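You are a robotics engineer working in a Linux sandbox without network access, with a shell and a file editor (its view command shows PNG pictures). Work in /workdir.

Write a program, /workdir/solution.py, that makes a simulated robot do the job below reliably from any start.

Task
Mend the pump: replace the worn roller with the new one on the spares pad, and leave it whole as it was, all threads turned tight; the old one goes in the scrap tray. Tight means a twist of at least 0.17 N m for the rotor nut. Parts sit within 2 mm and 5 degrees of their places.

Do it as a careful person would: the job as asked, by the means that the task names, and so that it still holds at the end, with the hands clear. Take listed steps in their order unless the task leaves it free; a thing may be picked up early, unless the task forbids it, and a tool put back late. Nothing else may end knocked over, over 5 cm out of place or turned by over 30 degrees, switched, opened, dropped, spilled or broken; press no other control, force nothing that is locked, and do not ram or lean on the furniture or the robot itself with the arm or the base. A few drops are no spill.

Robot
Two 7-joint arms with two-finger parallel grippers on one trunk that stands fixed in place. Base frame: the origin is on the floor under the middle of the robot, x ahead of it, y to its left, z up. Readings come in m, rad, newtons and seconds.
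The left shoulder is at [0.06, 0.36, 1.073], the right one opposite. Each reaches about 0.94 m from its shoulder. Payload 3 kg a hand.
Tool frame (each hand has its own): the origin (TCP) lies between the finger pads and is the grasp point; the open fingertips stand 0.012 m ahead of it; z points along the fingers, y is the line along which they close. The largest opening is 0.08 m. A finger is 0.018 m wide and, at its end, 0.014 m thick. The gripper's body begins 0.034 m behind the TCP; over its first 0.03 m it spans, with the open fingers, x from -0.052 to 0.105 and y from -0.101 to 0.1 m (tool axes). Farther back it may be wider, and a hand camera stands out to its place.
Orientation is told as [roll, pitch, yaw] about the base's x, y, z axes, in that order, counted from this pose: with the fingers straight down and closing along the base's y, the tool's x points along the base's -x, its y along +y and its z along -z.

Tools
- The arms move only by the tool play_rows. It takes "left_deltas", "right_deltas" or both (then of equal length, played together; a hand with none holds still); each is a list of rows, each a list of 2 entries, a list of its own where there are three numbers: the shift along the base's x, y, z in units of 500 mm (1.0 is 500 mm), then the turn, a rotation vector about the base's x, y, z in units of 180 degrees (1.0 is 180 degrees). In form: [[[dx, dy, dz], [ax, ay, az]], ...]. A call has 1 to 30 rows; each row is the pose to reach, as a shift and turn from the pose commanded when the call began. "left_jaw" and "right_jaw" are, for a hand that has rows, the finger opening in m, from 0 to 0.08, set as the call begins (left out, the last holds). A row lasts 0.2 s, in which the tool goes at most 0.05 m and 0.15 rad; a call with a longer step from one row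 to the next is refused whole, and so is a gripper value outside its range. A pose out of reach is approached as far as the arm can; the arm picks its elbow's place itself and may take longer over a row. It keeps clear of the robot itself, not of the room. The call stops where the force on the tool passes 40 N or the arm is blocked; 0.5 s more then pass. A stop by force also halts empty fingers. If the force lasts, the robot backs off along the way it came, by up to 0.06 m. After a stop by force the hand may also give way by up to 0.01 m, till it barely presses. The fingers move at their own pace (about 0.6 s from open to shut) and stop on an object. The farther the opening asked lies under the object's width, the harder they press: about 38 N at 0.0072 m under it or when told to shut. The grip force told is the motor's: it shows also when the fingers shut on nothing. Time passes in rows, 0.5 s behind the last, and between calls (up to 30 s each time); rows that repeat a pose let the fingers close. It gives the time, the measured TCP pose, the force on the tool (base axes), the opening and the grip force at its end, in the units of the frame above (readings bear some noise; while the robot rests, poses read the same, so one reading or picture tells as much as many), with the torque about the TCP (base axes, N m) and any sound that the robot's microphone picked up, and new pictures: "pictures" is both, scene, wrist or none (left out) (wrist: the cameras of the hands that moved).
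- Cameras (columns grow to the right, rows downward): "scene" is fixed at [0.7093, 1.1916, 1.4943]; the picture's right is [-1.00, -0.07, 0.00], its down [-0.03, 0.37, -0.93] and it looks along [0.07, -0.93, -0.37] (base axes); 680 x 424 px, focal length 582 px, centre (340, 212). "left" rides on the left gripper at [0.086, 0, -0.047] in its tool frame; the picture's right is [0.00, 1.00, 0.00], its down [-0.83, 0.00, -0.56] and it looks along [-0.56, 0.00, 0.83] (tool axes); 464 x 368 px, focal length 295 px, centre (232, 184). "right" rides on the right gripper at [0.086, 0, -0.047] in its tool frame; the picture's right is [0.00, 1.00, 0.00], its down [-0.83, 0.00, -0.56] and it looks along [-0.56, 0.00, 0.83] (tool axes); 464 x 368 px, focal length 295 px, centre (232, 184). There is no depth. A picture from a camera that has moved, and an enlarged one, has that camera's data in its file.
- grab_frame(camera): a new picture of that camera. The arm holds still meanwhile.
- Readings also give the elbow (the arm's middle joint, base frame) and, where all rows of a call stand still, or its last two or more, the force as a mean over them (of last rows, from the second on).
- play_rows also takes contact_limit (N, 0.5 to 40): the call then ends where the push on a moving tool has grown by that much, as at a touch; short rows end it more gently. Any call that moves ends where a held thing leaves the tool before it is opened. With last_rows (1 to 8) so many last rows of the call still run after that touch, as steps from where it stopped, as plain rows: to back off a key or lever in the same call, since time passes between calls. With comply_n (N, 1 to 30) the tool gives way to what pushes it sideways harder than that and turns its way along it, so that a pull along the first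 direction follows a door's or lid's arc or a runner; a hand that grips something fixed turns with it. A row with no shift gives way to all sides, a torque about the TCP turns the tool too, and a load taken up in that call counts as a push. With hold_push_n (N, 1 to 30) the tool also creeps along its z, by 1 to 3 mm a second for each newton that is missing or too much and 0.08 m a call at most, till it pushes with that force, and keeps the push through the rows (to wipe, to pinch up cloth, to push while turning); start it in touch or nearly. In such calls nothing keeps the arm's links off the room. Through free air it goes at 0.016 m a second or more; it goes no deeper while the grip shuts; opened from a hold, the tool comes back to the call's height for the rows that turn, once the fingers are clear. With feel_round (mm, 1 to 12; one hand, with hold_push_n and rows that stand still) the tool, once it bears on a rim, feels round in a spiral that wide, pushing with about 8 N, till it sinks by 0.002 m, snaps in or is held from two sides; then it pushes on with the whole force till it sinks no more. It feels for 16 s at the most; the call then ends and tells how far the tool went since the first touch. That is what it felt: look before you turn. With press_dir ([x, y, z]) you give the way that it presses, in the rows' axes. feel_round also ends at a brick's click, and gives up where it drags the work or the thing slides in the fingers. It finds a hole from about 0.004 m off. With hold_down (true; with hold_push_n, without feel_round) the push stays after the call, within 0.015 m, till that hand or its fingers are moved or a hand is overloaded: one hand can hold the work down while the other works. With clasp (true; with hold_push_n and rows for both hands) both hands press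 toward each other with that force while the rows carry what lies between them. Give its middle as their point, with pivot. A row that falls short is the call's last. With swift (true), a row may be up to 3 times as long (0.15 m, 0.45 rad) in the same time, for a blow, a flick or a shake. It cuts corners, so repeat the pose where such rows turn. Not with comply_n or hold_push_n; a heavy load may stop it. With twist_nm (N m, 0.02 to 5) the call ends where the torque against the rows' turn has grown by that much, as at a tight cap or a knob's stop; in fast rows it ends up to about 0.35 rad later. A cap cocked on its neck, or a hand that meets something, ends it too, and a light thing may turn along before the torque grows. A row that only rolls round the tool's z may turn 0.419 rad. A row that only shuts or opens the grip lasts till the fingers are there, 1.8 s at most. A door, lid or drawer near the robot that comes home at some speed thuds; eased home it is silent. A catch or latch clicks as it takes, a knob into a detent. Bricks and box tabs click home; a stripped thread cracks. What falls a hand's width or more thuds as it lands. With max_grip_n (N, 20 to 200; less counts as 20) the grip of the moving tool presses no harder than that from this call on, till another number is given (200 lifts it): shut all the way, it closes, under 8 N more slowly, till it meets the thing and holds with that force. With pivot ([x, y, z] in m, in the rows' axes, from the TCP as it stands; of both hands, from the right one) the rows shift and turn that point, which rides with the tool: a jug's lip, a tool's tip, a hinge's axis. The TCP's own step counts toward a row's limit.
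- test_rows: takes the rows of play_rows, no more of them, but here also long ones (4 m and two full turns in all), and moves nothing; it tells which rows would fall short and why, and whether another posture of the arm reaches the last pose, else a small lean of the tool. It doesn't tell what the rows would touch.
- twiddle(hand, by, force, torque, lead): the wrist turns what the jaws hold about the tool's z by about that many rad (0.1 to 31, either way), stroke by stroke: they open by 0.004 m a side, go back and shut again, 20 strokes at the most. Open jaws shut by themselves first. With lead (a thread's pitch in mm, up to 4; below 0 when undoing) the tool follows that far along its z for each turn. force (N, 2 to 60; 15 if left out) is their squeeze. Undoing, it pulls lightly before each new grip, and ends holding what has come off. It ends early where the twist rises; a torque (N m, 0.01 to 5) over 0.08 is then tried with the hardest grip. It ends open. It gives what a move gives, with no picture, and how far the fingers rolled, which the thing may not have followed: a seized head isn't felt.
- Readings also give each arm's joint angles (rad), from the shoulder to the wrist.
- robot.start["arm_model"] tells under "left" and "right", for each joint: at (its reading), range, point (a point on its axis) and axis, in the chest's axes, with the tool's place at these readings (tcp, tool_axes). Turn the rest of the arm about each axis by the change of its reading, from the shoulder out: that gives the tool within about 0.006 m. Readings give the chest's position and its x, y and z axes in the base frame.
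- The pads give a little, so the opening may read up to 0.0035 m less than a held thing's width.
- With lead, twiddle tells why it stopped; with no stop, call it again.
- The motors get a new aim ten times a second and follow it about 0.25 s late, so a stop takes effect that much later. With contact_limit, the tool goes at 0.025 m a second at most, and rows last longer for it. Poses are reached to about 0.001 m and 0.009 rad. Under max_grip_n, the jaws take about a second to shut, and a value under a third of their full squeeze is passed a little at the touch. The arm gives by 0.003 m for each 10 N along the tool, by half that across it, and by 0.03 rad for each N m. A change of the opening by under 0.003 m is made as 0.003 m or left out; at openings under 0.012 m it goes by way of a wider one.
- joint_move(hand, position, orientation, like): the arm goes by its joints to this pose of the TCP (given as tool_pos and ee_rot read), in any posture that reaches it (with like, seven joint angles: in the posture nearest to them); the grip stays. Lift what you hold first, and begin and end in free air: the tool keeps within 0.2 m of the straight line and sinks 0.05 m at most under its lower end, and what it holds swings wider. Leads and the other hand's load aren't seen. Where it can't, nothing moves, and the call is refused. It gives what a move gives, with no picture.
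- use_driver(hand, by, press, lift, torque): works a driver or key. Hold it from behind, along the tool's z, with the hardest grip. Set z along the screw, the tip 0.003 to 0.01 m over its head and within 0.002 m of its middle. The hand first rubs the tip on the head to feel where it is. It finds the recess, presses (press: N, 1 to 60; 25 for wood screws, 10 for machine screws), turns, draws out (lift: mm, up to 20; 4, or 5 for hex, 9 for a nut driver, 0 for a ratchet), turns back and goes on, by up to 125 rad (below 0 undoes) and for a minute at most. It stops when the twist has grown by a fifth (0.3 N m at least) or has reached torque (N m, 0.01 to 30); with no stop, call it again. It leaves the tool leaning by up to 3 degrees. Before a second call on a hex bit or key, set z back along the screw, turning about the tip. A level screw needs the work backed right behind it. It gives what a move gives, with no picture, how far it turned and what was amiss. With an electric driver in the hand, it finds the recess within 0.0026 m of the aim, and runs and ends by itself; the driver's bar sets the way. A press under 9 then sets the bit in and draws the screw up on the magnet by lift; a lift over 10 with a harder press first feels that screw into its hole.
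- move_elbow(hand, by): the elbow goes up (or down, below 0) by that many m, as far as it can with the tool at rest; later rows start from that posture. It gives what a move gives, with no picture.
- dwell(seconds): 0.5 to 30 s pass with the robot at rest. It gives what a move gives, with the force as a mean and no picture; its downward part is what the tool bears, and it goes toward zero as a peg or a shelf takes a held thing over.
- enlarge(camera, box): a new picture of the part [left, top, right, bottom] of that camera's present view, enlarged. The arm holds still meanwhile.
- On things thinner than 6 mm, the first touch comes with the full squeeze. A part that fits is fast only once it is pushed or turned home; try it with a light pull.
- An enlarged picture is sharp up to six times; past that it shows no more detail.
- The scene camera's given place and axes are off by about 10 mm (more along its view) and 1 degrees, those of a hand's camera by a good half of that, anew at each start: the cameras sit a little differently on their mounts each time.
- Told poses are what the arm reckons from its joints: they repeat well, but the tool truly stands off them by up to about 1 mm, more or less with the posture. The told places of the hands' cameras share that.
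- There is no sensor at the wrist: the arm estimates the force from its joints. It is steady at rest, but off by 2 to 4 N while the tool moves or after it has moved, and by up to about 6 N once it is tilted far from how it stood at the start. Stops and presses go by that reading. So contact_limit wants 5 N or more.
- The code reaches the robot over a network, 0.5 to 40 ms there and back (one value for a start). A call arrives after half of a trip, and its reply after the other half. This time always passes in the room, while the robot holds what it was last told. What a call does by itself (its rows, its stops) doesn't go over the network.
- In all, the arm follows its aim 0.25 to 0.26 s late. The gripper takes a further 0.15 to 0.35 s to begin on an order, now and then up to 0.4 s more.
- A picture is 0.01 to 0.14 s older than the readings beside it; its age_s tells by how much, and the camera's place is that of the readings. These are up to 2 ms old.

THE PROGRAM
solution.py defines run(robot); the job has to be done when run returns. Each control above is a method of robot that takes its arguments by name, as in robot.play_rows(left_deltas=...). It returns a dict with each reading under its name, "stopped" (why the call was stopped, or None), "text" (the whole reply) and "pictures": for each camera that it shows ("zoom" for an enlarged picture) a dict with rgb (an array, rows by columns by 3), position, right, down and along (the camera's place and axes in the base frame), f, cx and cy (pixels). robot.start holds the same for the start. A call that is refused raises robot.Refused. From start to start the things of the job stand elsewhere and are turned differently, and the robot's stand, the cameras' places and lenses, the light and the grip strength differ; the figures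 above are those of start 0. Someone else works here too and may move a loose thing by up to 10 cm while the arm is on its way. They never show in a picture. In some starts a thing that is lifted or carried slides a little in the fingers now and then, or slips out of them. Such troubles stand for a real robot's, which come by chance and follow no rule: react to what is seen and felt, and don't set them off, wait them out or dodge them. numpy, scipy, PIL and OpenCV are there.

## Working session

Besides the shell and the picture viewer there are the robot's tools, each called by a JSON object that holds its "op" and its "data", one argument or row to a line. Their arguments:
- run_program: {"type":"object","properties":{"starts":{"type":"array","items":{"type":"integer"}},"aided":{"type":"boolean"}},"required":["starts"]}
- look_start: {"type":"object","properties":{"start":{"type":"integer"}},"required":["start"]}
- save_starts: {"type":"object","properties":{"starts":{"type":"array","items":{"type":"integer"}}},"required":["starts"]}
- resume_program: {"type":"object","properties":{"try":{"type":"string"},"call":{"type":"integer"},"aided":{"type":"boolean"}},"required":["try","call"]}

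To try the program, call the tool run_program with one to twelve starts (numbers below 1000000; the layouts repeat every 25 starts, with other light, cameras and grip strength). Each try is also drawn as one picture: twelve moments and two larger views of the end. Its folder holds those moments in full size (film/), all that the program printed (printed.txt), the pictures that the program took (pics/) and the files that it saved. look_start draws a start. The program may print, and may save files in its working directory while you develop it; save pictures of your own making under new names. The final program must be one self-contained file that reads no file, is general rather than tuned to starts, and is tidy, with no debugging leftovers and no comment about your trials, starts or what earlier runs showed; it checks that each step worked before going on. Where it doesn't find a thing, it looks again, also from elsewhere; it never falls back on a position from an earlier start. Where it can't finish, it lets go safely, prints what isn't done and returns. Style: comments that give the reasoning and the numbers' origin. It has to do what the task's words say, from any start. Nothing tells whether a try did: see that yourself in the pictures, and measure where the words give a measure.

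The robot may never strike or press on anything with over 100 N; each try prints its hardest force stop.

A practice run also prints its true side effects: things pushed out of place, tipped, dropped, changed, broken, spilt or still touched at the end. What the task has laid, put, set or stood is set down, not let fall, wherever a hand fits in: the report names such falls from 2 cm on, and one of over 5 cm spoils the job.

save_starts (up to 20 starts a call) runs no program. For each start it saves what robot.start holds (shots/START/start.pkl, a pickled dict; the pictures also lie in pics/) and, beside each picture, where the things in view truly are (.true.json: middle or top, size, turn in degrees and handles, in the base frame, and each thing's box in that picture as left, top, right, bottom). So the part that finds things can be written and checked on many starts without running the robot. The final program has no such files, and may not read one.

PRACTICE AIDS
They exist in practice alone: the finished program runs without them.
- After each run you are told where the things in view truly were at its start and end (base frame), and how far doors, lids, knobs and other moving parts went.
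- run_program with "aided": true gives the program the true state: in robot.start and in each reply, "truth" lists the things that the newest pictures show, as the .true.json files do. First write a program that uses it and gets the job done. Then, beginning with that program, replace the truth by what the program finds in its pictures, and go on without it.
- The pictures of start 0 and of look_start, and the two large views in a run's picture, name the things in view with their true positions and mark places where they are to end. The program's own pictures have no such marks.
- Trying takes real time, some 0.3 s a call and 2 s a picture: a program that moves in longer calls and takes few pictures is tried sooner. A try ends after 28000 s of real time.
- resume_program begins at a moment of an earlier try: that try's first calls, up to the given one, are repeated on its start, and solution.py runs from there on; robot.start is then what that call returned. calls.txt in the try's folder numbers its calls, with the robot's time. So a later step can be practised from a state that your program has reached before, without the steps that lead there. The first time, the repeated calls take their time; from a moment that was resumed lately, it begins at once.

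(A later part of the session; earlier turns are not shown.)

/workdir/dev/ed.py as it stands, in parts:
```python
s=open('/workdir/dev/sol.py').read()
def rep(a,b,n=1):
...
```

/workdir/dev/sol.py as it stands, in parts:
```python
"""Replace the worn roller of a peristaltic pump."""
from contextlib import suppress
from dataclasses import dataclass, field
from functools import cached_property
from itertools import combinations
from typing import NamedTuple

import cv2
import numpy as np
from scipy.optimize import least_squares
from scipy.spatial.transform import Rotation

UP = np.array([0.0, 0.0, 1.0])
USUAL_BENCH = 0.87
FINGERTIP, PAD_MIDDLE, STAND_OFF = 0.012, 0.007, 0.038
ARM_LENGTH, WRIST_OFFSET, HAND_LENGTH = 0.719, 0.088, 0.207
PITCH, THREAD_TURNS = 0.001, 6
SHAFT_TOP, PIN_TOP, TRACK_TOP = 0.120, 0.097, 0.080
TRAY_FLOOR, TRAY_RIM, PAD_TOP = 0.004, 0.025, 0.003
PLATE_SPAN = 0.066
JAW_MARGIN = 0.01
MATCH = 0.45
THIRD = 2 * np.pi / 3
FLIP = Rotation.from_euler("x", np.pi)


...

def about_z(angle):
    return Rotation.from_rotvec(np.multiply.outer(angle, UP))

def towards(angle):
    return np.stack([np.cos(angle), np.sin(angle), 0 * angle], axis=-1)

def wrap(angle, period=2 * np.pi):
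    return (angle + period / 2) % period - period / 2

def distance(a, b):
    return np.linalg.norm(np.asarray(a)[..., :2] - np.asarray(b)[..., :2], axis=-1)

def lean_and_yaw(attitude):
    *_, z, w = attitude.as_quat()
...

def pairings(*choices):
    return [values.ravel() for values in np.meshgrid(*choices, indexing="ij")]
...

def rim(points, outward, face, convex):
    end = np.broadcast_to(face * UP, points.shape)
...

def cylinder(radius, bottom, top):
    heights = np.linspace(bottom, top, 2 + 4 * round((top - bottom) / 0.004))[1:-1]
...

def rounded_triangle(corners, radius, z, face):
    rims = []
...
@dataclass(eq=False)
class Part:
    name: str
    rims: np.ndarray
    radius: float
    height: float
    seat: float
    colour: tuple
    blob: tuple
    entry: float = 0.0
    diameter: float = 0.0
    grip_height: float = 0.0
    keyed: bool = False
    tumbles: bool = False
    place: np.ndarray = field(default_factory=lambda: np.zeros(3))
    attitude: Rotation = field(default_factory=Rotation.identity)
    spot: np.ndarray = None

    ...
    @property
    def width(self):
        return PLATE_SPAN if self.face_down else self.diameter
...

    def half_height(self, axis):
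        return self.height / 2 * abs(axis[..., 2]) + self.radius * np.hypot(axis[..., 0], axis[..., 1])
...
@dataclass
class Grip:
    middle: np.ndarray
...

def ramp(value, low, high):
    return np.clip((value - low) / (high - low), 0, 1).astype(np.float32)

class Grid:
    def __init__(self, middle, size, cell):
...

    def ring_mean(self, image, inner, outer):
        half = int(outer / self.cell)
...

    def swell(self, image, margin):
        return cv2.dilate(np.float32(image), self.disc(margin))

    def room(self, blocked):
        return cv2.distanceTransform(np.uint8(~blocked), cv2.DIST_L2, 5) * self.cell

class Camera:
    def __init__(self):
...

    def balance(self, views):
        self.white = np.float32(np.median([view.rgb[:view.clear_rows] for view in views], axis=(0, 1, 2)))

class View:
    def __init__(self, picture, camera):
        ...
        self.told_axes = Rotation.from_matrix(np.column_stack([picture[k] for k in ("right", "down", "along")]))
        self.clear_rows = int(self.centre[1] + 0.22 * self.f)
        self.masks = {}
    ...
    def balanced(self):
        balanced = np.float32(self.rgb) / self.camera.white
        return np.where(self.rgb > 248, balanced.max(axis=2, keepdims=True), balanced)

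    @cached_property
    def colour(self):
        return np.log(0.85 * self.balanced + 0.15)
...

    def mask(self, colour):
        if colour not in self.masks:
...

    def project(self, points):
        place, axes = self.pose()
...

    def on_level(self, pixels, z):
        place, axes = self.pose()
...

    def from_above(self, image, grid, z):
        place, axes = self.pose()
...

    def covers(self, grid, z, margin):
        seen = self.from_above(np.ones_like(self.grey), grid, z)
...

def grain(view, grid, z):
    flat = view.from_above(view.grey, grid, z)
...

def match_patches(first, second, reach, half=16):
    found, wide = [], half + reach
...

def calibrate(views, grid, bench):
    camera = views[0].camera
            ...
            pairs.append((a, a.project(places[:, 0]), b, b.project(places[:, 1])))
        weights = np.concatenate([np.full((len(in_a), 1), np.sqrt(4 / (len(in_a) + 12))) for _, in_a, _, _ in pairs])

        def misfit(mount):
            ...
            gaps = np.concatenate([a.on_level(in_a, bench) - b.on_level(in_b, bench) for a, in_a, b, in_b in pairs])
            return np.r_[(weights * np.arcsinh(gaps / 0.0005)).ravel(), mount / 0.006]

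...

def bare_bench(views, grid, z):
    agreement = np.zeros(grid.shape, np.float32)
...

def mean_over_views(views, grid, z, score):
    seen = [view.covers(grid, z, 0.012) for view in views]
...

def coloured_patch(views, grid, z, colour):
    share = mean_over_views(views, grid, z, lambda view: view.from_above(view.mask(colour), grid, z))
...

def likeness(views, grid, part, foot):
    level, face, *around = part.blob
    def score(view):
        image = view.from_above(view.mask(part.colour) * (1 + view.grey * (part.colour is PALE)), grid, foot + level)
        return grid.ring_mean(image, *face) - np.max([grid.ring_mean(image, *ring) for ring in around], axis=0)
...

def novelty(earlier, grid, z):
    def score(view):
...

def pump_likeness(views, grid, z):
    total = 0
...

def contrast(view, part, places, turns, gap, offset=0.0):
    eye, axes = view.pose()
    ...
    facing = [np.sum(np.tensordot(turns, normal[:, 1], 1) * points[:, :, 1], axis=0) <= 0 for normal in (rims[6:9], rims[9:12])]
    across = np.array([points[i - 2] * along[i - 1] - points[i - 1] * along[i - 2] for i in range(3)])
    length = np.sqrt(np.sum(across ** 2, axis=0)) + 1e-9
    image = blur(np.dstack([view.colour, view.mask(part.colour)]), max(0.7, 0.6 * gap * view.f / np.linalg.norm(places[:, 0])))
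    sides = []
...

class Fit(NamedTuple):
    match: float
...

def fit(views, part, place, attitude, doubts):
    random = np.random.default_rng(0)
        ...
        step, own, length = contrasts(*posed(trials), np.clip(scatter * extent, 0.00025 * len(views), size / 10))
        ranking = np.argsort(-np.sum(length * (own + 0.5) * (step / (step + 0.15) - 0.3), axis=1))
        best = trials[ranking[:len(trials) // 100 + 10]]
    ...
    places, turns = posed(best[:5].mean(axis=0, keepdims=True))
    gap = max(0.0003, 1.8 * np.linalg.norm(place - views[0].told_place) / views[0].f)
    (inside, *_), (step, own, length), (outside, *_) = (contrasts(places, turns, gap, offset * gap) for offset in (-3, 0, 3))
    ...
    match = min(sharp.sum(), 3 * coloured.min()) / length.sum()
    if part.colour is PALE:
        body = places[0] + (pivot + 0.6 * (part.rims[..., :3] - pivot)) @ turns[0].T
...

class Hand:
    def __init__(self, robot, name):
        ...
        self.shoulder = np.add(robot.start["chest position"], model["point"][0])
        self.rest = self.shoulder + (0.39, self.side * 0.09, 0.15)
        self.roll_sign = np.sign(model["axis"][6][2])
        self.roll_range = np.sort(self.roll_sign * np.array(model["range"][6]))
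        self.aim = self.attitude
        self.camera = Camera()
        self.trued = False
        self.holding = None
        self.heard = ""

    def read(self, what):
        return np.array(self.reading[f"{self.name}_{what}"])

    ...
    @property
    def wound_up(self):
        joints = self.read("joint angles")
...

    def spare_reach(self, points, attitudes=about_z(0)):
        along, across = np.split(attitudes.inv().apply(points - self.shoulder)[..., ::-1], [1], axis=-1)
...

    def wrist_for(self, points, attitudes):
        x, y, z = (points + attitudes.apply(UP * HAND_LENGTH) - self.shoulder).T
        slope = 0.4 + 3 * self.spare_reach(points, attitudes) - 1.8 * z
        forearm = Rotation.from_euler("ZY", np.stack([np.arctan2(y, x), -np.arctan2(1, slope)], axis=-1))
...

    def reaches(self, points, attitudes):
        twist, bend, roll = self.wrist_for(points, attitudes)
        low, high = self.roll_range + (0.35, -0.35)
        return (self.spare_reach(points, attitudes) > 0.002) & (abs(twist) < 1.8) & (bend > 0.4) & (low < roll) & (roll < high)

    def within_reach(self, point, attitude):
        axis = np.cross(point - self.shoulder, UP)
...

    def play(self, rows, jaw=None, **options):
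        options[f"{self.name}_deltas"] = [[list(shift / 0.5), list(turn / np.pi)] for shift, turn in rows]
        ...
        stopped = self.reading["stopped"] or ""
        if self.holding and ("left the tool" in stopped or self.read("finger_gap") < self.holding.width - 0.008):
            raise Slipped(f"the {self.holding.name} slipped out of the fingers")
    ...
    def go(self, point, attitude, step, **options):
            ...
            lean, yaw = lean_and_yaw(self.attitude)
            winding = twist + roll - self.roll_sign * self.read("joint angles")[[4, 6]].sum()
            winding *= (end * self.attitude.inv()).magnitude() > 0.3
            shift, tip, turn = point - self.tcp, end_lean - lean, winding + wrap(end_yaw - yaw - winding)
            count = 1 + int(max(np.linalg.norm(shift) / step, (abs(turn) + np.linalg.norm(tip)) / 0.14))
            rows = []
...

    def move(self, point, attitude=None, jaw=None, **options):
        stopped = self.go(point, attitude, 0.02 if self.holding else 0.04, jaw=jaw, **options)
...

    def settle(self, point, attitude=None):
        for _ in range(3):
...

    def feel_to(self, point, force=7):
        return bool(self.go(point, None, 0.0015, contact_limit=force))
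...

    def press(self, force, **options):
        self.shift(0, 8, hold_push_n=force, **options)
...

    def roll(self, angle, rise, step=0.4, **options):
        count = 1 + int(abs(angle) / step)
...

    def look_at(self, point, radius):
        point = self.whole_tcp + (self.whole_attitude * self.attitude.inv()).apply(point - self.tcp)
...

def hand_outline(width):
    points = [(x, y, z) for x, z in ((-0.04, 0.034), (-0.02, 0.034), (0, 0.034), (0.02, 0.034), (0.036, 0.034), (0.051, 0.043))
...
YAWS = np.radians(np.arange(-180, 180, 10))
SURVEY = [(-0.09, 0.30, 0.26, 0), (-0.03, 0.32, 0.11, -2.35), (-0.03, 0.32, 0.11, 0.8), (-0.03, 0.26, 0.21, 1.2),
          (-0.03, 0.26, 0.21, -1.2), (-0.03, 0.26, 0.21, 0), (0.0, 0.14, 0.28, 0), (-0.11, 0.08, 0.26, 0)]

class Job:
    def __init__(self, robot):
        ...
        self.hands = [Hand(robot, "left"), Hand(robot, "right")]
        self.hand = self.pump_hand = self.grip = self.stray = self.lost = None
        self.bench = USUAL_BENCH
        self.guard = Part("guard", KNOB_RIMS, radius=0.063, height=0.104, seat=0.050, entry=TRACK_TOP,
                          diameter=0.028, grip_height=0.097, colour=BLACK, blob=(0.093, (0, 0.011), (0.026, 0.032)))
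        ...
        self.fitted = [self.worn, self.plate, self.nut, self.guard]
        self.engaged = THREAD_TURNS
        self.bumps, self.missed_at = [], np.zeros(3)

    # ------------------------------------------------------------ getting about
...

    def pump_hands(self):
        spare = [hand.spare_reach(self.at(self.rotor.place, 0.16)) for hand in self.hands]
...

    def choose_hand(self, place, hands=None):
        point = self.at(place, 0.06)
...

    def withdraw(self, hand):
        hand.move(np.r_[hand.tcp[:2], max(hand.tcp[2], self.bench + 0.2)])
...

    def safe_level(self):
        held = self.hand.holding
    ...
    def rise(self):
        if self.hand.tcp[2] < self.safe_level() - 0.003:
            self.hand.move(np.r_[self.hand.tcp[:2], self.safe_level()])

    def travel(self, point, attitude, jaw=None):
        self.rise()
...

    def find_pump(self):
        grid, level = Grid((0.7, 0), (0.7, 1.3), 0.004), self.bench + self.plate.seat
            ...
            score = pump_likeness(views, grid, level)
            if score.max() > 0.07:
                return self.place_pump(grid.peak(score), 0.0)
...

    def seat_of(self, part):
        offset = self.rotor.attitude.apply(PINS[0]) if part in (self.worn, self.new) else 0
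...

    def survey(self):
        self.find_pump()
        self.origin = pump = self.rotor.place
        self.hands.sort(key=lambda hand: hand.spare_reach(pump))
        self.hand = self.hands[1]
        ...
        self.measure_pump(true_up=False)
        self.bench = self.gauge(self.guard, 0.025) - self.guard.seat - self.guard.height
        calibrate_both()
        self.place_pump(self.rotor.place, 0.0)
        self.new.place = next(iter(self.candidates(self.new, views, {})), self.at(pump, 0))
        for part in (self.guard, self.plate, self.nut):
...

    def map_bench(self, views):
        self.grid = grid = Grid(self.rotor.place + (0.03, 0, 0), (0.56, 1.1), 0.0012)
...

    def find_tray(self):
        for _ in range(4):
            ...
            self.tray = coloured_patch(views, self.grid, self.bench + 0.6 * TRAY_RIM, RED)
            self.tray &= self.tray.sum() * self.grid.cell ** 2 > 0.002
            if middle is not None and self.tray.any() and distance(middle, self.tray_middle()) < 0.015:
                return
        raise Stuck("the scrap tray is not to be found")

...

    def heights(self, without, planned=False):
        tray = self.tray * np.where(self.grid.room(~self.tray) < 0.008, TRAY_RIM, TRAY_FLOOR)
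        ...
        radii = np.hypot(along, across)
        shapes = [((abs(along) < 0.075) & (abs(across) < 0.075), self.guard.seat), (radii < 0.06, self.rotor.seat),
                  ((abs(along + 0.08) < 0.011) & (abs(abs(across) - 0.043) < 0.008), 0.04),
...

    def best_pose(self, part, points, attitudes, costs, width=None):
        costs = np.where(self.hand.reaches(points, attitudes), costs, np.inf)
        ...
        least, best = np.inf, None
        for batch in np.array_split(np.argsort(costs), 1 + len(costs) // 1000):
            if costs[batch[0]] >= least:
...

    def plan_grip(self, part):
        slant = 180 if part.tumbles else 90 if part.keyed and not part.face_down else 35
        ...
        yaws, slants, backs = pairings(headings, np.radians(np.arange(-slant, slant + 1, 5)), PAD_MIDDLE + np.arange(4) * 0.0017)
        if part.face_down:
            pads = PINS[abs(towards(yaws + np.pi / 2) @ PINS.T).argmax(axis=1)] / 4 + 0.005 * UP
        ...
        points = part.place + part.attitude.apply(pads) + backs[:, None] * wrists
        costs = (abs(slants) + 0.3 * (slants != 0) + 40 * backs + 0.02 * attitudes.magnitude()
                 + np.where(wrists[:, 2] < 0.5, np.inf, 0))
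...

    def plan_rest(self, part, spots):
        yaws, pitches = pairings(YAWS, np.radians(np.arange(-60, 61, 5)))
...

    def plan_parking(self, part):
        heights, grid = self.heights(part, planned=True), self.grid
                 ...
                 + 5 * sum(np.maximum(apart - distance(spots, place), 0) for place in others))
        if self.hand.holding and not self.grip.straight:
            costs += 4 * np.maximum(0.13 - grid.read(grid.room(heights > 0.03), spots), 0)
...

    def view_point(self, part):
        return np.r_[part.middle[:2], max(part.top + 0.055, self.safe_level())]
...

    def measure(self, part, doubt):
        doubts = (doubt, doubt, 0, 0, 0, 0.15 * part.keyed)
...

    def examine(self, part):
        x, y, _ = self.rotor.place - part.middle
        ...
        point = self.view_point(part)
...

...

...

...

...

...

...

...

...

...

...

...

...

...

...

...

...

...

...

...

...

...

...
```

View /workdir/runs/043_start240/film.png

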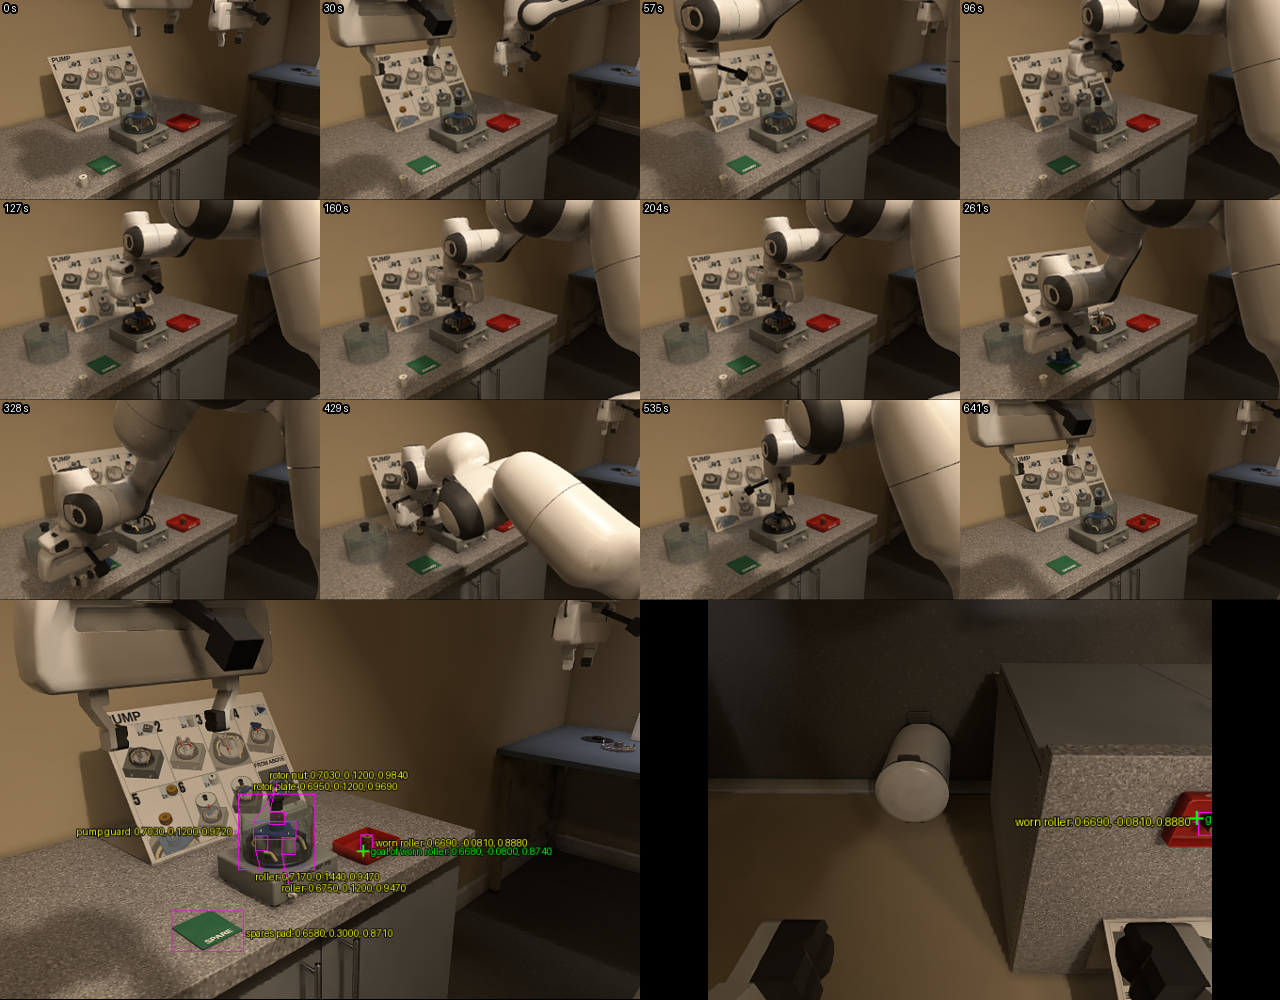

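```bash
cd /workdir; cp dev/sol.py dev/sol_plain.py; cat dev/ed.py; cat > dev/cm.py <<'E'
import re, textwrap
P='/workdir/dev/sol.py'
S=open(P).read()
W=120
def _line(key,nth=None):
    L=S.split('\n'); hits=[i for i,l in enumerate(L) if l.strip().startswith(key)]
    assert len(hits)==1 or (nth is not None and hits),(key,len(hits))
    return L,hits[nth or 0]
def doc(key,text,nth=None):
    global S
    L,i=_line(key,nth); ind=' '*(len(L[i])-len(L[i].lstrip())+4)
    paras=[' '.join(p.split()) for p in text.strip().split('\n\n')]
    if len(paras)==1 and len(ind+paras[0])+6<=W: new=[ind+'"""'+paras[0]+'"""']
    else:
        new=[]
        for k,p in enumerate(paras): new+=textwrap.wrap(('"""' if k==0 else '')+p,W,initial_indent=ind,subsequent_indent=ind,break_on_hyphens=False)+['']
        new[-1]=ind+'"""'
    if key.startswith('class') and L[i+1].strip(): new.append('')
    L[i+1:i+1]=new; S='\n'.join(L)
def note(key,text,nth=None):
    global S
    L,i=_line(key,nth); ind=' '*(len(L[i])-len(L[i].lstrip()))+'# '
    L[i:i]=textwrap.wrap(' '.join(text.split()),W,initial_indent=ind,subsequent_indent=ind,break_on_hyphens=False); S='\n'.join(L)
def tail(key,text,nth=None):
    global S
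    L,i=_line(key,nth); L[i]+='  # '+text; S='\n'.join(L)
    if len(L[i])>W+4: print('long',L[i])
def rep(a,b,n=1):
    global S
    assert S.count(a)==n,(a,S.count(a)); S=S.replace(a,b)
def done(): open(P,'w').write(S)
E
python3 - <<'E'
exec(open('/workdir/dev/cm.py').read())
rep('''"""Replace the worn roller of a peristaltic pump."""
''','''"""Replace the worn roller of a peristaltic pump.

The pump comes apart from the top: guard, rotor nut, rotor plate, roller. The first three are parked on the bench,
the worn roller is stood in the scrap tray, and the pump is built up again round the new one.

The parts fit with about 2 mm of play, while a hand's camera is told only to some 6 mm and 0.6 degrees. So the cameras
are first calibrated on the grain of the bench, and every place is measured by fitting the part's outline to an
enlarged picture just before the hand goes there. Heights, the thread and its tightness are felt.

A step that goes wrong raises a Mishap. What is loose is then found and parked again, and the step begins anew.
Lengths are in metres and angles in radians. An attitude is a turn from the upright (a hand: fingers straight down).
"""
''')
rep('''USUAL_BENCH = 0.87
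FINGERTIP, PAD_MIDDLE, STAND_OFF = 0.012, 0.007, 0.038
ARM_LENGTH, WRIST_OFFSET, HAND_LENGTH = 0.719, 0.088, 0.207
PITCH, THREAD_TURNS = 0.001, 6
SHAFT_TOP, PIN_TOP, TRACK_TOP = 0.120, 0.097, 0.080
TRAY_FLOOR, TRAY_RIM, PAD_TOP = 0.004, 0.025, 0.003
PLATE_SPAN = 0.066
JAW_MARGIN = 0.01
MATCH = 0.45
THIRD = 2 * np.pi / 3
FLIP = Rotation.from_euler("x", np.pi)
''','''THIRD = 2 * np.pi / 3  # the rotor and its plate look the same after a third of a turn
FLIP = Rotation.from_euler("x", np.pi)

# The robot, from its description and its arm model.
FINGERTIP = 0.012  # the fingertips stand this far ahead of the TCP
PAD_MIDDLE = 0.007  # a part is held this far ahead of the TCP: the fingertips then reach 5 mm past its widest place
ARM_LENGTH = 0.719  # shoulder to wrist with the elbow stretched
WRIST_OFFSET, HAND_LENGTH = 0.088, 0.207  # wrist to TCP, across and along the fingers

# The things of the job, measured on them. Heights count from the bench.
USUAL_BENCH = 0.87  # a lab bench's height above the floor; it serves only until the true one has been felt
SHAFT_TOP, PIN_TOP, TRACK_TOP = 0.120, 0.097, 0.080  # the track is the wall that the tube lies against
TRAY_FLOOR, TRAY_RIM, PAD_TOP = 0.004, 0.025, 0.003
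PITCH, THREAD_TURNS = 0.001, 6  # the shaft's M6 thread, and how far the nut goes onto it
PLATE_SPAN = 0.066  # from a corner of the plate to the opposite side

STAND_OFF = 0.038  # the last look at a part is taken this far back from the grip, with the fingertips 2 cm clear of it
JAW_MARGIN = 0.01  # 5 mm a side: well over the cameras' error, and still inside the gaps round a fitted roller
MATCH = 0.45  # the share of an outline that has to lie on edges in the picture; the bench's grain gives about a third
''')
doc('def about_z(','The attitude (or attitudes) turned by this angle about the vertical.')
doc('def towards(','The level unit vector (or vectors) with this heading.')
doc('def wrap(','The like angle nearest to zero.')
doc('def distance(','The distance as seen from above.')
doc('def lean_and_yaw(','Split an attitude into a turn about the vertical and, after it, a rotation vector about a level axis.')
doc('def pairings(','Every combination of the choices, as one flat array for each of them.')
doc('def rim(','''An edge of a part, in pieces of four points. The part's z is its axis, and its origin lies in its underside.

A point has 13 numbers: its place, the edge's direction, the normals of the two faces that meet there (it shows if
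either faces the camera) and a radius that only a cylinder's flank uses. `face` is 1 on top and -1 underneath. An
edge that is not convex shows only with its end face.''')
doc('def cylinder(',"Both rims and both flanks. A flank depends on the view, so it is kept as points on the axis and the radius.")
doc('def rounded_triangle(',"The plate's edge. Its corners are faceted, which takes 0.4 mm off their mean radius.")
note('PINS = ',"""Outlines from the parts' dimensions. The first pin is the worn roller's, and the rotor's outline leaves that roller
out, so that it serves with or without it. Of the clear guard only the black knob shows reliably.""")
note('BLACK = ',"""A colour is a range for each of log(red / green), log(green / blue) and log(brightness), all relative to the grey
bench, so that it depends neither on the light nor on the camera's cast. The ranges lie round the materials' own
values, widened for shade and gloss; 9 stands for no limit.""")
for k,t in (('BLACK = ',"the guard's knob"),('PALE = ','a sound roller: the same hue as the bench'),('BRASS = ','the nut'),('BLUE = ','the plate'),('BROWN = ','the worn roller'),('RED = ','the scrap tray'),('GREEN = ','the spares pad')): tail(k,t)
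doc('class Part:',"A part's shape and looks, and where it is believed to be.")
for k,t in (('radius: float','of the cylinder that holds the whole part'),('seat: float','the height of its underside in the pump'),
            ('blob: tuple','from above: a height, the ring (two radii) that has its colour there, and rings that have not'),
            ('entry: float','the height of what it has to be lifted over to leave the pump'),('diameter: float','where the fingers take it'),
            ('grip_height: float','of the TCP over its underside when it is taken from above'),('keyed: bool','its turn about its axis matters'),
            ('tumbles: bool','it can lie on its side, and can be taken from any direction'),('place: np.ndarray = field','the middle of its underside'),
            ('spot: np.ndarray','the place on the bench that is kept free for it')): tail(k,t)
doc('def width(',"What the fingers close on. The hub of a plate that lies face down is out of reach, so its edges serve.")
doc('def half_height(',"How high its middle lies when it rests with its axis this way.")
doc('class Grip:',"How the held part sits in the hand: its middle from the TCP and its attitude, both in the hand's axes.")
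doc('def ramp(',"A soft threshold: 0 up to `low`, 1 from `high` on.")
doc('class Grid:',"A map of the bench as seen from above: rows go along x, columns along y.")
doc('def ring_mean(',"For each cell, the mean over a ring round it.")
doc('def swell(',"For each cell, the greatest value within the margin.")
doc('def room(',"For each cell, the distance to the nearest blocked one.")
doc('class Camera:',"What is learnt about a hand's camera: its shift and turn from the told mount, and the bench's colour in it.")
doc('def balance(',"The bench fills most of a view from above, so the median is its colour.")
doc('class View:',"One picture, with its geometry and its colours relative to the bench.")
tail('self.clear_rows = ','the fingers show below this row')
note('return np.where(self.rgb > 248',"An over-exposed channel has lost its value; left as it is, it would tint a glare.")
doc('def colour(',"Logarithms, so that an edge counts alike in light and shade; the 0.15 keeps the noise of dark places down.")
doc('def mask(',"How well each pixel has this colour, from 0 to 1. The blur against noise grows with the enlargement.")
doc('def project(',"The pixels at which these points show.")
doc('def on_level(',"The places at height z that these pixels show.")
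doc('def from_above(',"The image laid onto the map, as it would be if all that it shows were at height z.")
doc('def covers(',"Which cells of the map this view shows, with a margin to its border.")
doc('def grain(',"The fine pattern of a view laid onto the map, with shading taken out and the contrast made even.")
doc('def match_patches(','''Pairs of cells at which two maps show the same patch, at most `reach` cells apart.

A match counts if it correlates well and falls off along both axes (a bare edge does not); a parabola through the
peak then gives its place to a fraction of a cell.''')
doc('def calibrate(','''Find the camera's true mount from views of the bench. Returns whether enough of the bench was matched.

A spot of the bench's grain has to come out at one place from every view, and views with the hand turned and at
different heights make each of the mount's six errors show. The search narrows from 30 mm, which the told mount
may be off by between two views, to 4 mm.''')
note('weights = np.concatenate',"A pair of views with much overlap must not outvote the others.")
note('return np.r_[(weights * np.arcsinh',"Gaps over 0.5 mm count less and less (things off the bench's plane); 0.006 is the mount's stated error.")
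doc('def bare_bench(',"Where the bench is free: there two views show the same grain, to within a cell; on anything higher they part.")
doc('def mean_over_views(',"A score for each cell, from the views that show it. The added 0.5 makes a single view count for less.")
doc('def coloured_patch(',"The largest patch of a colour, filled out over what stands on it or is printed on it.")
doc('def likeness(',"How much each cell looks like the part with its underside at height `foot`.")
note('image = view.from_above(view.mask(part.colour) * ',"A sound roller has the bench's hue, so there the brightness has to tell them apart.")
doc('def novelty(','''Where something of a roller's size has turned up. `earlier` maps each view to one from the same pose.

This finds a pale roller on its side, which looks too much like the bench. Broad changes, as of shadows, are taken
out, and so are changes that go on well beyond a roller's length.''')
doc('def pump_likeness(',"How much each cell looks like the pump's axis: the blue plate at height z, inside the dark track 2 cm lower.")
doc('def contrast(','''Lay the part's outline into a view at many poses, and compare the picture `gap` to either side of it.

Gives, for each pose and each piece of the outline: the step in colour across it, whether one side has the part's
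own colour, and its apparent length (zero if it faces away). `offset` moves the comparison sideways off the edge.''')
note('across = np.array(',"Square to both the edge and the line of sight.")
note('image = blur(np.dstack',"Blurred in step with the gap, so that a pose that is only near the truth already feels the edge.")
doc('class Fit(',"A fitted pose. `match` (0 to 1) tells whether the part is there at all; `evidence` tells rival poses apart.")
doc('def fit(','''The pose near a guess at which the part's outline lies best on the edges in the views.

`doubts` are how far the guess may be off along the base's axes and about the part's own; zero holds one fixed.
Many poses are scattered over that range, and the best breed twelve ever closer generations, which takes a doubt of
16 mm to under 0.2 mm. The seed is fixed so that the same pictures give the same answer.''')
note('ranking = np.argsort',"""The step saturates, so that a few hard edges can't outvote many soft ones; a piece without one costs 0.3; and a piece
that borders on the part's colour counts threefold.""")
note('gap = max(0.0003',"""For the verdict, a piece lies on an edge if the step there (over 1.8 pixels a side) is a fifth greater than just inside
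and outside it. In each view, a third of those pieces has to border on the part's colour.""")
note('if part.colour is PALE:',"Its hue alone says little, so at least half of the body has to be pale as well.")
done()
E
sed -n 1,50p dev/sol.py
```

```text
s=open('/workdir/dev/sol.py').read()
def rep(a,b,n=1):
    global s
    assert s.count(a)==n,(s.count(a),a); s=s.replace(a,b)
def between(a,b,new):
    global s
    assert s.count(a)==1,(s.count(a),a); i=s.index(a); j=s.index(b,i); s=s[:i]+new+s[j:]
def done(): open('/workdir/dev/sol.py','w').write(s)
"""Replace the worn roller of a peristaltic pump.

The pump comes apart from the top: guard, rotor nut, rotor plate, roller. The first three are parked on the bench,
the worn roller is stood in the scrap tray, and the pump is built up again round the new one.

The parts fit with about 2 mm of play, while a hand's camera is told only to some 6 mm and 0.6 degrees. So the cameras
are first calibrated on the grain of the bench, and every place is measured by fitting the part's outline to an
enlarged picture just before the hand goes there. Heights, the thread and its tightness are felt.

A step that goes wrong raises a Mishap. What is loose is then found and parked again, and the step begins anew.
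Lengths are in metres and angles in radians. An attitude is a turn from the upright (a hand: fingers straight down).
"""
from contextlib import suppress
from dataclasses import dataclass, field
from functools import cached_property
from itertools import combinations
from typing import NamedTuple

import cv2
import numpy as np
from scipy.optimize import least_squares
from scipy.spatial.transform import Rotation

UP = np.array([0.0, 0.0, 1.0])
THIRD = 2 * np.pi / 3  # the rotor and its plate look the same after a third of a turn
FLIP = Rotation.from_euler("x", np.pi)

# The robot, from its description and its arm model.
FINGERTIP = 0.012  # the fingertips stand this far ahead of the TCP
PAD_MIDDLE = 0.007  # a part is held this far ahead of the TCP: the fingertips then reach 5 mm past its widest place
ARM_LENGTH = 0.719  # shoulder to wrist with the elbow stretched
WRIST_OFFSET, HAND_LENGTH = 0.088, 0.207  # wrist to TCP, across and along the fingers

# The things of the job, measured on them. Heights count from the bench.
USUAL_BENCH = 0.87  # a lab bench's height above the floor; it serves only until the true one has been felt
SHAFT_TOP, PIN_TOP, TRACK_TOP = 0.120, 0.097, 0.080  # the track is the wall that the tube lies against
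TRAY_FLOOR, TRAY_RIM, PAD_TOP = 0.004, 0.025, 0.003
PITCH, THREAD_TURNS = 0.001, 6  # the shaft's M6 thread, and how far the nut goes onto it
PLATE_SPAN = 0.066  # from a corner of the plate to the opposite side

STAND_OFF = 0.038  # the last look at a part is taken this far back from the grip, with the fingertips 2 cm clear of it
JAW_MARGIN = 0.01  # 5 mm a side: well over the cameras' error, and still inside the gaps round a fitted roller
MATCH = 0.45  # the share of an outline that has to lie on edges in the picture; the bench's grain gives about a third


class Stuck(Exception):
    """The job cannot go on."""


class Mishap(Exception):
```

```bash
cd /workdir; python3 - <<'E'
exec(open('/workdir/dev/cm.py').read())
# ---- code tidying
rep('''            if hand.holding:
                hand.go(self.at(hand.tcp, 0), None, 0.005, contact_limit=7)
''','''            if hand.holding:
                nearest = self.grid.peak(np.where(self.table, -distance(self.places, hand.tcp), -np.inf))
                hand.move(np.r_[nearest, hand.tcp[2]])
                hand.go(self.at(nearest, 0), None, 0.005, contact_limit=7)
''')
rep('''    except (Stuck, robot.Refused) as reason:
''','''    except Exception as reason:  # whatever stops the job, the hand must not be left holding a part
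        if not isinstance(reason, (Stuck, robot.Refused)): raise  #DEV
''')
rep('''            self.hand.move(np.r_[self.hand.tcp[:2], self.safe_level()])
''','''            self.hand.move(np.r_[self.hand.tcp[:2], self.safe_level()])
''')
# ---- Hand
doc('class Hand:',"One arm: its readings, its reach, its moves and its camera.")
tail('self.rest = ',"high, and out of the other arm's way")
tail('self.roll_sign = ',"from the last joint's angle to a turn about the vertical")
tail('self.aim = self.attitude','the attitude last asked for')
tail('self.trued = False',"whether the camera has been checked against the hand's own axis")
rep('''        self.heard = ""

    def read''','''        self.heard = ""
        self.whole_view = self.whole_attitude = self.whole_tcp = None  # the last whole picture, and the pose it was from

    def read''')
doc('def wound_up(','''Whether the arm has left its plain posture (elbow up, wrist bent down), on which the estimates below rest.

In that posture the joints that turn the links about their own axes stay under about 1 rad.''')
doc('def spare_reach(',"How much farther the arm could stretch with the hand at these poses; below zero they are out of reach.")
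doc('def wrist_for(',"About the three angles that the wrist takes at these poses: the forearm's twist, the bend and the roll.")
note('slope = 0.4 + 3',"A straight-line stand-in for the elbow's triangle: the forearm is steeper for a nearer or lower wrist.")
doc('def reaches(',"Whether the arm takes these poses easily. Near a straight wrist (no bend) it would have to swing about.")
tail('low, high = self.roll_range + (0.35',"the estimate of the roll is good to about that")
doc('def within_reach(',"The attitude, leant toward the shoulder as little as will bring the point into reach.")
doc('def play(',"Play rows of (shift, rotation vector), and watch the load. Returns why the call stopped, if it did.")
note('if self.holding and ("left the tool"',"The pads give by 3.5 mm at most; a much smaller opening means that the fingers are empty.")
doc('def go(','''Go straight to a pose in rows of at most `step`; no attitude keeps the last. Returns why it stopped, if it did.''')
note('winding = twist + roll',"""The wrist has less than a full turn, so the hand turns the way round that leaves it in its range. A small correction
always takes the short way.""")
note('count = 1 + int(max(np.linalg.norm(shift)',"A row may turn 0.15 rad. A call of 26 rows stays well within the 30 that are allowed.")
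doc('def move(',"Go through free air: at 0.2 m/s, or half as fast with a load.")
doc('def settle(',"Come to a pose as exactly as the arm can. It lands within about 1 mm, and a repeat mostly halves that.")
doc('def feel_to(',"Creep toward a point until something is touched, and tell whether it was. 7 N is just over the force's error.")
doc('def press(',"Push along the fingers with this force for 1.6 s.")
doc('def roll(',"Turn about the vertical while rising evenly. A row that only rolls may turn 0.419 rad.")
doc('def look_at(','''An enlarged picture of what lies within the radius of a point, at up to the six times that are sharp.

The camera rides with the hand, so the last whole picture tells where the point shows now.''')
doc('def hand_outline(',"""Points on the underside of the hand, with its fingers open for this width: from the TCP, in the base's axes at
the upright attitude. In turn: the gripper's body, its camera, the wrist and the fingers.""")
note('SURVEY = ',"""Views of a hand's half of the bench: (ahead of the pump, out to the hand's side, height, the hand's turn). Two low ones
half a turn apart fix the camera's shift against the hand's axis; the others fix its turn and cover the bench.""")
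# ---- Job
doc('class Job:',"The pump, its parts and the bench as they are known, and the steps of the repair.")
rep('''        self.hand = self.pump_hand = self.grip = self.stray = self.lost = None
''','''        self.hand = self.grip = None  # the hand at work (the other rests), and how it holds its part
        self.pump_hand = None  # the hand that last measured the pump: its errors cancel only if it also does the fitting
        self.stray = None  # a part that lies where it fell or stuck, and has to be parked before the job goes on
        self.lost = None  # a part whose place is not known
''')
rep('''        self.engaged = THREAD_TURNS
        self.bumps, self.missed_at = [], np.zeros(3)
''','''        self.engaged = THREAD_TURNS  # how many turns the nut is on its thread
        self.bumps = []  # poses at which the hand met something
        self.missed_at = np.zeros(3)  # where the last look before a grip last failed
        self.origin = self.first_views = None  # the pump's place and the views of the first look round
        self.grid = self.places = self.tray = self.pad = self.table = self.bare = self.surroundings = None  # see map_bench
''')
note('self.guard = Part(',"""Grip heights keep the fingertips off what lies below: the guard's top, the plate under the nut, the plate's own face
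round its hub, and the track beside a roller.""")
doc('def at(',"The point at this height above the bench.")
doc('def pump_hands(',"The hands that reach over the pump with 1 cm to spare, or else the one that comes nearest to that.")
doc('def choose_hand(',"Work with the hand that reaches a place best. Where both do, the one at work stays.")
doc('def withdraw(',"Take a hand up over everything and back to its rest, and into the plain posture if it has left that.")
doc('def safe_level(',"The lowest height of the TCP at which the hand and its load pass everything by 14 mm.")
doc('def travel(',"Go up, across and, ready for a touch, down.")
doc('def find_pump(',"Find the pump roughly in the first pictures, or else in others from farther out.")
note('if score.max() > 0.07',"The score is a product of two shares, each of which is well over a quarter at the pump.")
doc('def seat_of(',"Where the part's underside belongs in the pump. The nut stands higher by the turns that it is undone.")
doc('def survey(',"Find the pump, calibrate the cameras, map the bench, feel its height and choose where to park the parts.")
note('self.hands.sort(',"The hand that is nearer to the pump looks last, and so is there to begin.")
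note('self.bench = self.gauge(',"The knob's top gives the bench's height to a fraction of a millimetre, and with that the calibration is done again.")
note('self.new.place = next(',"A first idea of the new roller's place, to keep the parked parts away from it; it is looked for again when needed.")
doc('def map_bench(','''Mark the tray, the pad, the bare bench, and the table: the stretch of bench that is safe to work over.

Beyond the table, except toward the robot, something may stand, such as the leaning leaflet. It is taken to rise as
steeply as that does (1.4 to 1) from the table's border.''')
doc('def find_tray(',"Look at the tray from close by until it is where it was expected: someone may move it.")
tail('self.tray &= ','a fifth of its 0.09 x 0.11 m')
doc('def heights(',"A map of how high things stand on the bench, without one part; `planned` adds the parts' parking spots.")
note('shapes = [((abs(along) < 0.075)',"The pump: its base, the rotor's disc, the hose barbs, the track (open in front) and the shaft; then pins and rollers.")
doc('def best_pose(','''The index of the cheapest pose that the arm reaches and at which the hand is clear, also when stood off.

Under 2 mm of clearance rules a pose out, and less than 16 mm costs extra. So does a pose like one that met something.''')
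note('for batch in np.array_split',"Clearance only adds to the cost, so the dearer poses need no check once a cheap one is found.")
doc('def plan_grip(','''The TCP and attitude at which to take a loose part, from along its axis if there is room for that.

The fingers always close across the axis, but the hand may slant about their line: so a part that lies on its side
or stands beside the pump can be taken too, and set down upright elsewhere. A cost of 1 is a radian of slant.''')
note('if part.face_down:',"A face-down plate is taken at a corner and the opposite side; the pads' middle then lies 7 mm toward that corner.",nth=0)
tail('costs = (abs(slants) + 0.3','a slanted grip means a second one')
doc('def plan_rest(','''The spot and the hand's attitude at which to set the held part down, upright if the grip allows it.

A roller may stand on either end. A part rights itself from well inside its tipping angle (37 degrees for a roller, 45
for the nut). A nut that is held upside down is laid on its side, with room ahead of it for the next grip.''')
doc('def plan_parking(','''Free spots for a part, the best first: near the pump, in reach of the hand that will refit it, away from the table's
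border, and far enough from the other things for the hand to get at each (farther for the tall guard).''')
note('if self.hand.holding and not self.grip.straight:',"A slanted hand needs more room.")
doc('def view_point(',"From this height over a part the camera sees it whole, beside the fingers.")
doc('def measure(',"Correct the place of a part whose height and tilt are known, from one picture. Returns whether it is there.")
doc('def examine(',"Find the whole pose of a part near its believed place, from two views 90 degrees apart. Returns whether it is there.")
note('heading = np.clip(',"Close to the pump, the camera is turned to the outer side, so that the pump does not hide the part.")
doc('def likely_poses(',"Fit the part as standing, as tilted and as lying in four directions, and yield (match, place, attitude) for each.")
note('twins = [(place, attitude), (place + 2',"The nut and the plate look much the same either way up, so both ways are fitted closely and compared.")
note('yield max(twin.match',"A fit that is free to tilt always matches a little better, which is allowed for.")
doc('def recognise(',"Take the best of the likely poses, unless it would have the part float or sink. Returns whether there is one.")
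tail('if best[0] > 0.72:','no wrong pose matches so well')
note('if part is self.new:',"The two sound rollers in the pump look just like the new one.",nth=0)
note('if part in (self.worn, self.new) and attitude',"A roller's ends are alike: its top is the one that points up, or toward the arm.")
doc('def candidates(',"Up to five places in reach that look like the part, the likeliest first.")
note('feet = self.bench + np.array(',"It may rest on the bench, on the tray, or on any level of the pump.")
note('if part is self.lost and not earlier',"At first, what lies near its last place is preferred.")
doc('def search(',"Look for a part round its last place, then over one half of the bench, then over the other.")
doc('def measure_pump(','''Measure the pump's axis and the rotor's turn on the topmost part. The pump stands loose, so each step does this anew.

Once for each hand, it is also measured with the hand turned half round. An error of the camera's mount turns with the
hand, so half of the difference is that error.''')
doc('def gauge(',"Feel the height of a part's top with the fingers nearly shut, after pressing on it with this force.")
doc('def close_on(',"Shut the fingers, and check by their opening that they hold the part: the pads give by up to 3.5 mm.")
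doc('def pick(',"Take a part off the pump or up from where it lies.")
note('if self.hand.spare_reach(part.place + UP',"By leaning the hand, an arm gains about 7 cm of reach; only beyond that is the other one called.")
note('if part is self.nut and distance(part.place',"A nut that has dropped back onto the shaft may have caught the thread again, so it is undone like a fitted one.")
note('if not self.measure(part, 0.005) and',"""Someone may have moved it meanwhile. But if this look fails twice where the part has just been seen from above, then it
is this look that is at fault, as in deep shade.""")
doc('def take(',"Note how the gripped part sits in the hand, and lift it: straight off its pin or shaft, if it is on one.")
doc('def set_down(',"Lower the held part until it touches, and only then let go.")
doc('def hand_over(',"Turn a face-down plate over: one hand holds it up on edge, and the other takes it by its hub from behind.")
doc('def twist_in_hand(',"How the held plate is turned against the hand. It may turn as the fingers shut, and its holes allow under 2 degrees.")
doc('def lower_onto_pump(','''Bring the held part down onto its pin or shaft, by feel.

A push of 12 N lets the chamfers draw it in, and is too little to shift the pump. The nut gets it only while it stands
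on the shaft's tip, not once it has met the thread.''')
note('if hand.tcp[2] > seated[2] + 0.01 and part is self.new',"The roller has the least play: if it stands on its pin, the hand feels round for the bore.")
doc('def check_seated(','''Feel whether a fitted part stands at its height, within the 2 mm that the job allows.

The guard snaps in under some 24 N. Until then it stands only 1 mm proud, so without the sound of the snap its height
has to be nearly exact. A roller would be just as high beside its pin, so it is also looked at.''')
doc('def comes_free(',"Pull the gripped nut by 3 mm. A free nut follows; on its thread, only the arm gives, by under 1 mm.")
doc('def grip_nut(',"Wind the open hand to this angle of the wrist, and take the nut where it stands on the shaft.")
doc('def unscrew(',"Undo the nut in strokes of the wrist's whole range, rising with the thread, until it comes free.")
doc('def start_thread(',"Set the nut on the shaft and give it one stroke, then check by a pull that it has caught.")
tail('hand.shift(-0.001)','a light push, so that the thread takes')
doc('def tighten(','''Run the nut down with a light grip to half a turn short of its seat, then turn it tight.

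The torque reading is uncertain by as much as the 0.17 N m that is asked, so the fingers serve as a slipping clutch: at
their full 32 to 45 N they slip on the nut at about 0.01 N m per newton, which is twice that and does the thread no
harm. After each such stroke, a short slow one checks that the nut resists; it has to do so twice running.''')
doc('def spot_worn_roller(',"Name the rotor's turn so that its first pin is the one that carries the brown, scored roller.")
doc('def scrap_worn(',"Stand the worn roller in the middle of the tray, and look that it is there.")
doc('def put_on(',"Fit a part. It has to be held straight, by the hand that measured the pump; any other grip only serves to park it.")
note('if not part.tumbles:',"The plate and the guard go back turned as they were; if the wrist can't do that, a third of a turn on is the same.")
doc('def drag_clear(',"Pull a part that lies too close to something 4 cm into the open, with the fingertips pressed on its top.")
tail('part.place = part.place + way','it lags behind the fingers')
doc('def recover(',"Get back to a state from which any step can begin: the hand empty and high, and every loose part parked.")
doc('def attempt(',"Do a step, recovering after each mishap. A dropped part can take several attempts to stand upright again.")
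doc('def stand_clear(',"Set down whatever is still held, over the table, and draw the hand back.")
done()
E
awk 'length>124 && !/#DEV/ {print FILENAME": "FNR": "length}' dev/sol.py | wc -l; awk 'length>124 && !/#DEV/ {print FNR": "$0}' dev/sol.py | cut -c1-200; wc -l dev/sol.py
```

```text
long         costs = (abs(slants) + 0.3 * (slants != 0) + 40 * backs + 0.02 * attitudes.magnitude()  # a slanted grip means a second one
20
438:     outlines = [cv2.convexHull(outline) for outline in cv2.findContours(mask, cv2.RETR_EXTERNAL, cv2.CHAIN_APPROX_SIMPLE)[0]]
490:     facing = [np.sum(np.tensordot(turns, normal[:, 1], 1) * points[:, :, 1], axis=0) <= 0 for normal in (rims[6:9], rims[9:12])]
495:     image = blur(np.dstack([view.colour, view.mask(part.colour)]), max(0.7, 0.6 * gap * view.f / np.linalg.norm(places[:, 0])))
545:         trials = np.r_[best, random.normal(parents, scatter / 2) + random.uniform(0, 0.8, (len(parents), 1)) * (first - second)]
550:     (inside, *_), (step, own, length), (outside, *_) = (contrasts(places, turns, gap, offset * gap) for offset in (-3, 0, 3))
628:         return (self.spare_reach(points, attitudes) > 0.002) & (abs(twist) < 1.8) & (bend > 0.4) & (low < roll) & (roll < high)
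711:         stopped = self.play([(UP * rise * share, UP * angle * share) for share in np.arange(1, count + 1) / count], **options)
738:     points = [(x, y, z) for x, z in ((-0.04, 0.034), (-0.02, 0.034), (0, 0.034), (0.02, 0.034), (0.036, 0.034), (0.051, 0.043))
742:     points += [(*(0.055 * towards(angle))[:2], z) for angle in np.arange(8) * np.pi / 4 for z in (0.08, 0.12, 0.16, 0.2, 0.24)]
809:         self.use(max(hands or self.hands, key=lambda hand: min(hand.spare_reach(point), 0.02) + 0.005 * (hand is self.hand)))
928:         self.surroundings = 1.4 * np.maximum(grid.room(self.table) - 0.006, 0) * (self.places[..., 0] > self.rotor.place[0] - 0.08)
991:             totals = costs[batch] + sum(np.where((hands[..., 2] < self.grid.read(tops, hands) + 0.0005).any(axis=1), price, 0)
1009:         yaws, slants, backs = pairings(headings, np.radians(np.arange(-slant, slant + 1, 5)), PAD_MIDDLE + np.arange(4) * 0.0017)
1020:         costs = (abs(slants) + 0.3 * (slants != 0) + 40 * backs + 0.02 * attitudes.magnitude()  # a slanted grip means a second one
1053:         for floor, ground, margin in ((0, self.bare, part.radius + 0.008), (PAD_TOP, self.pad, max(0.025, 0.7 * part.radius))):
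1167:         spare = np.max([hand.spare_reach(np.insert(places, 2, self.bench + 0.1, axis=2).reshape(-1, 3)) for hand in self.hands], axis=0)
1175:             allowed &= distance(places[:, :, None], self.rotor.place + self.rotor.attitude.apply(PINS[1:])).min(axis=2) > 0.012
1509:         view, grid = self.look_from(self.at(self.rotor.place - (0.03, 0, 0), 0.2)), Grid(self.rotor.place, (0.16, 0.16), 0.001)
1510:         wear = grid.read(likeness([view], grid, self.worn, self.worn.place[2]), self.rotor.place + self.rotor.attitude.apply(PINS))
1558:         way = max(0.04 * towards(YAWS), key=lambda way: self.grid.read(room, part.middle + np.outer((0.2, 0.5, 1), way)).sum())
1638 dev/sol.py
```

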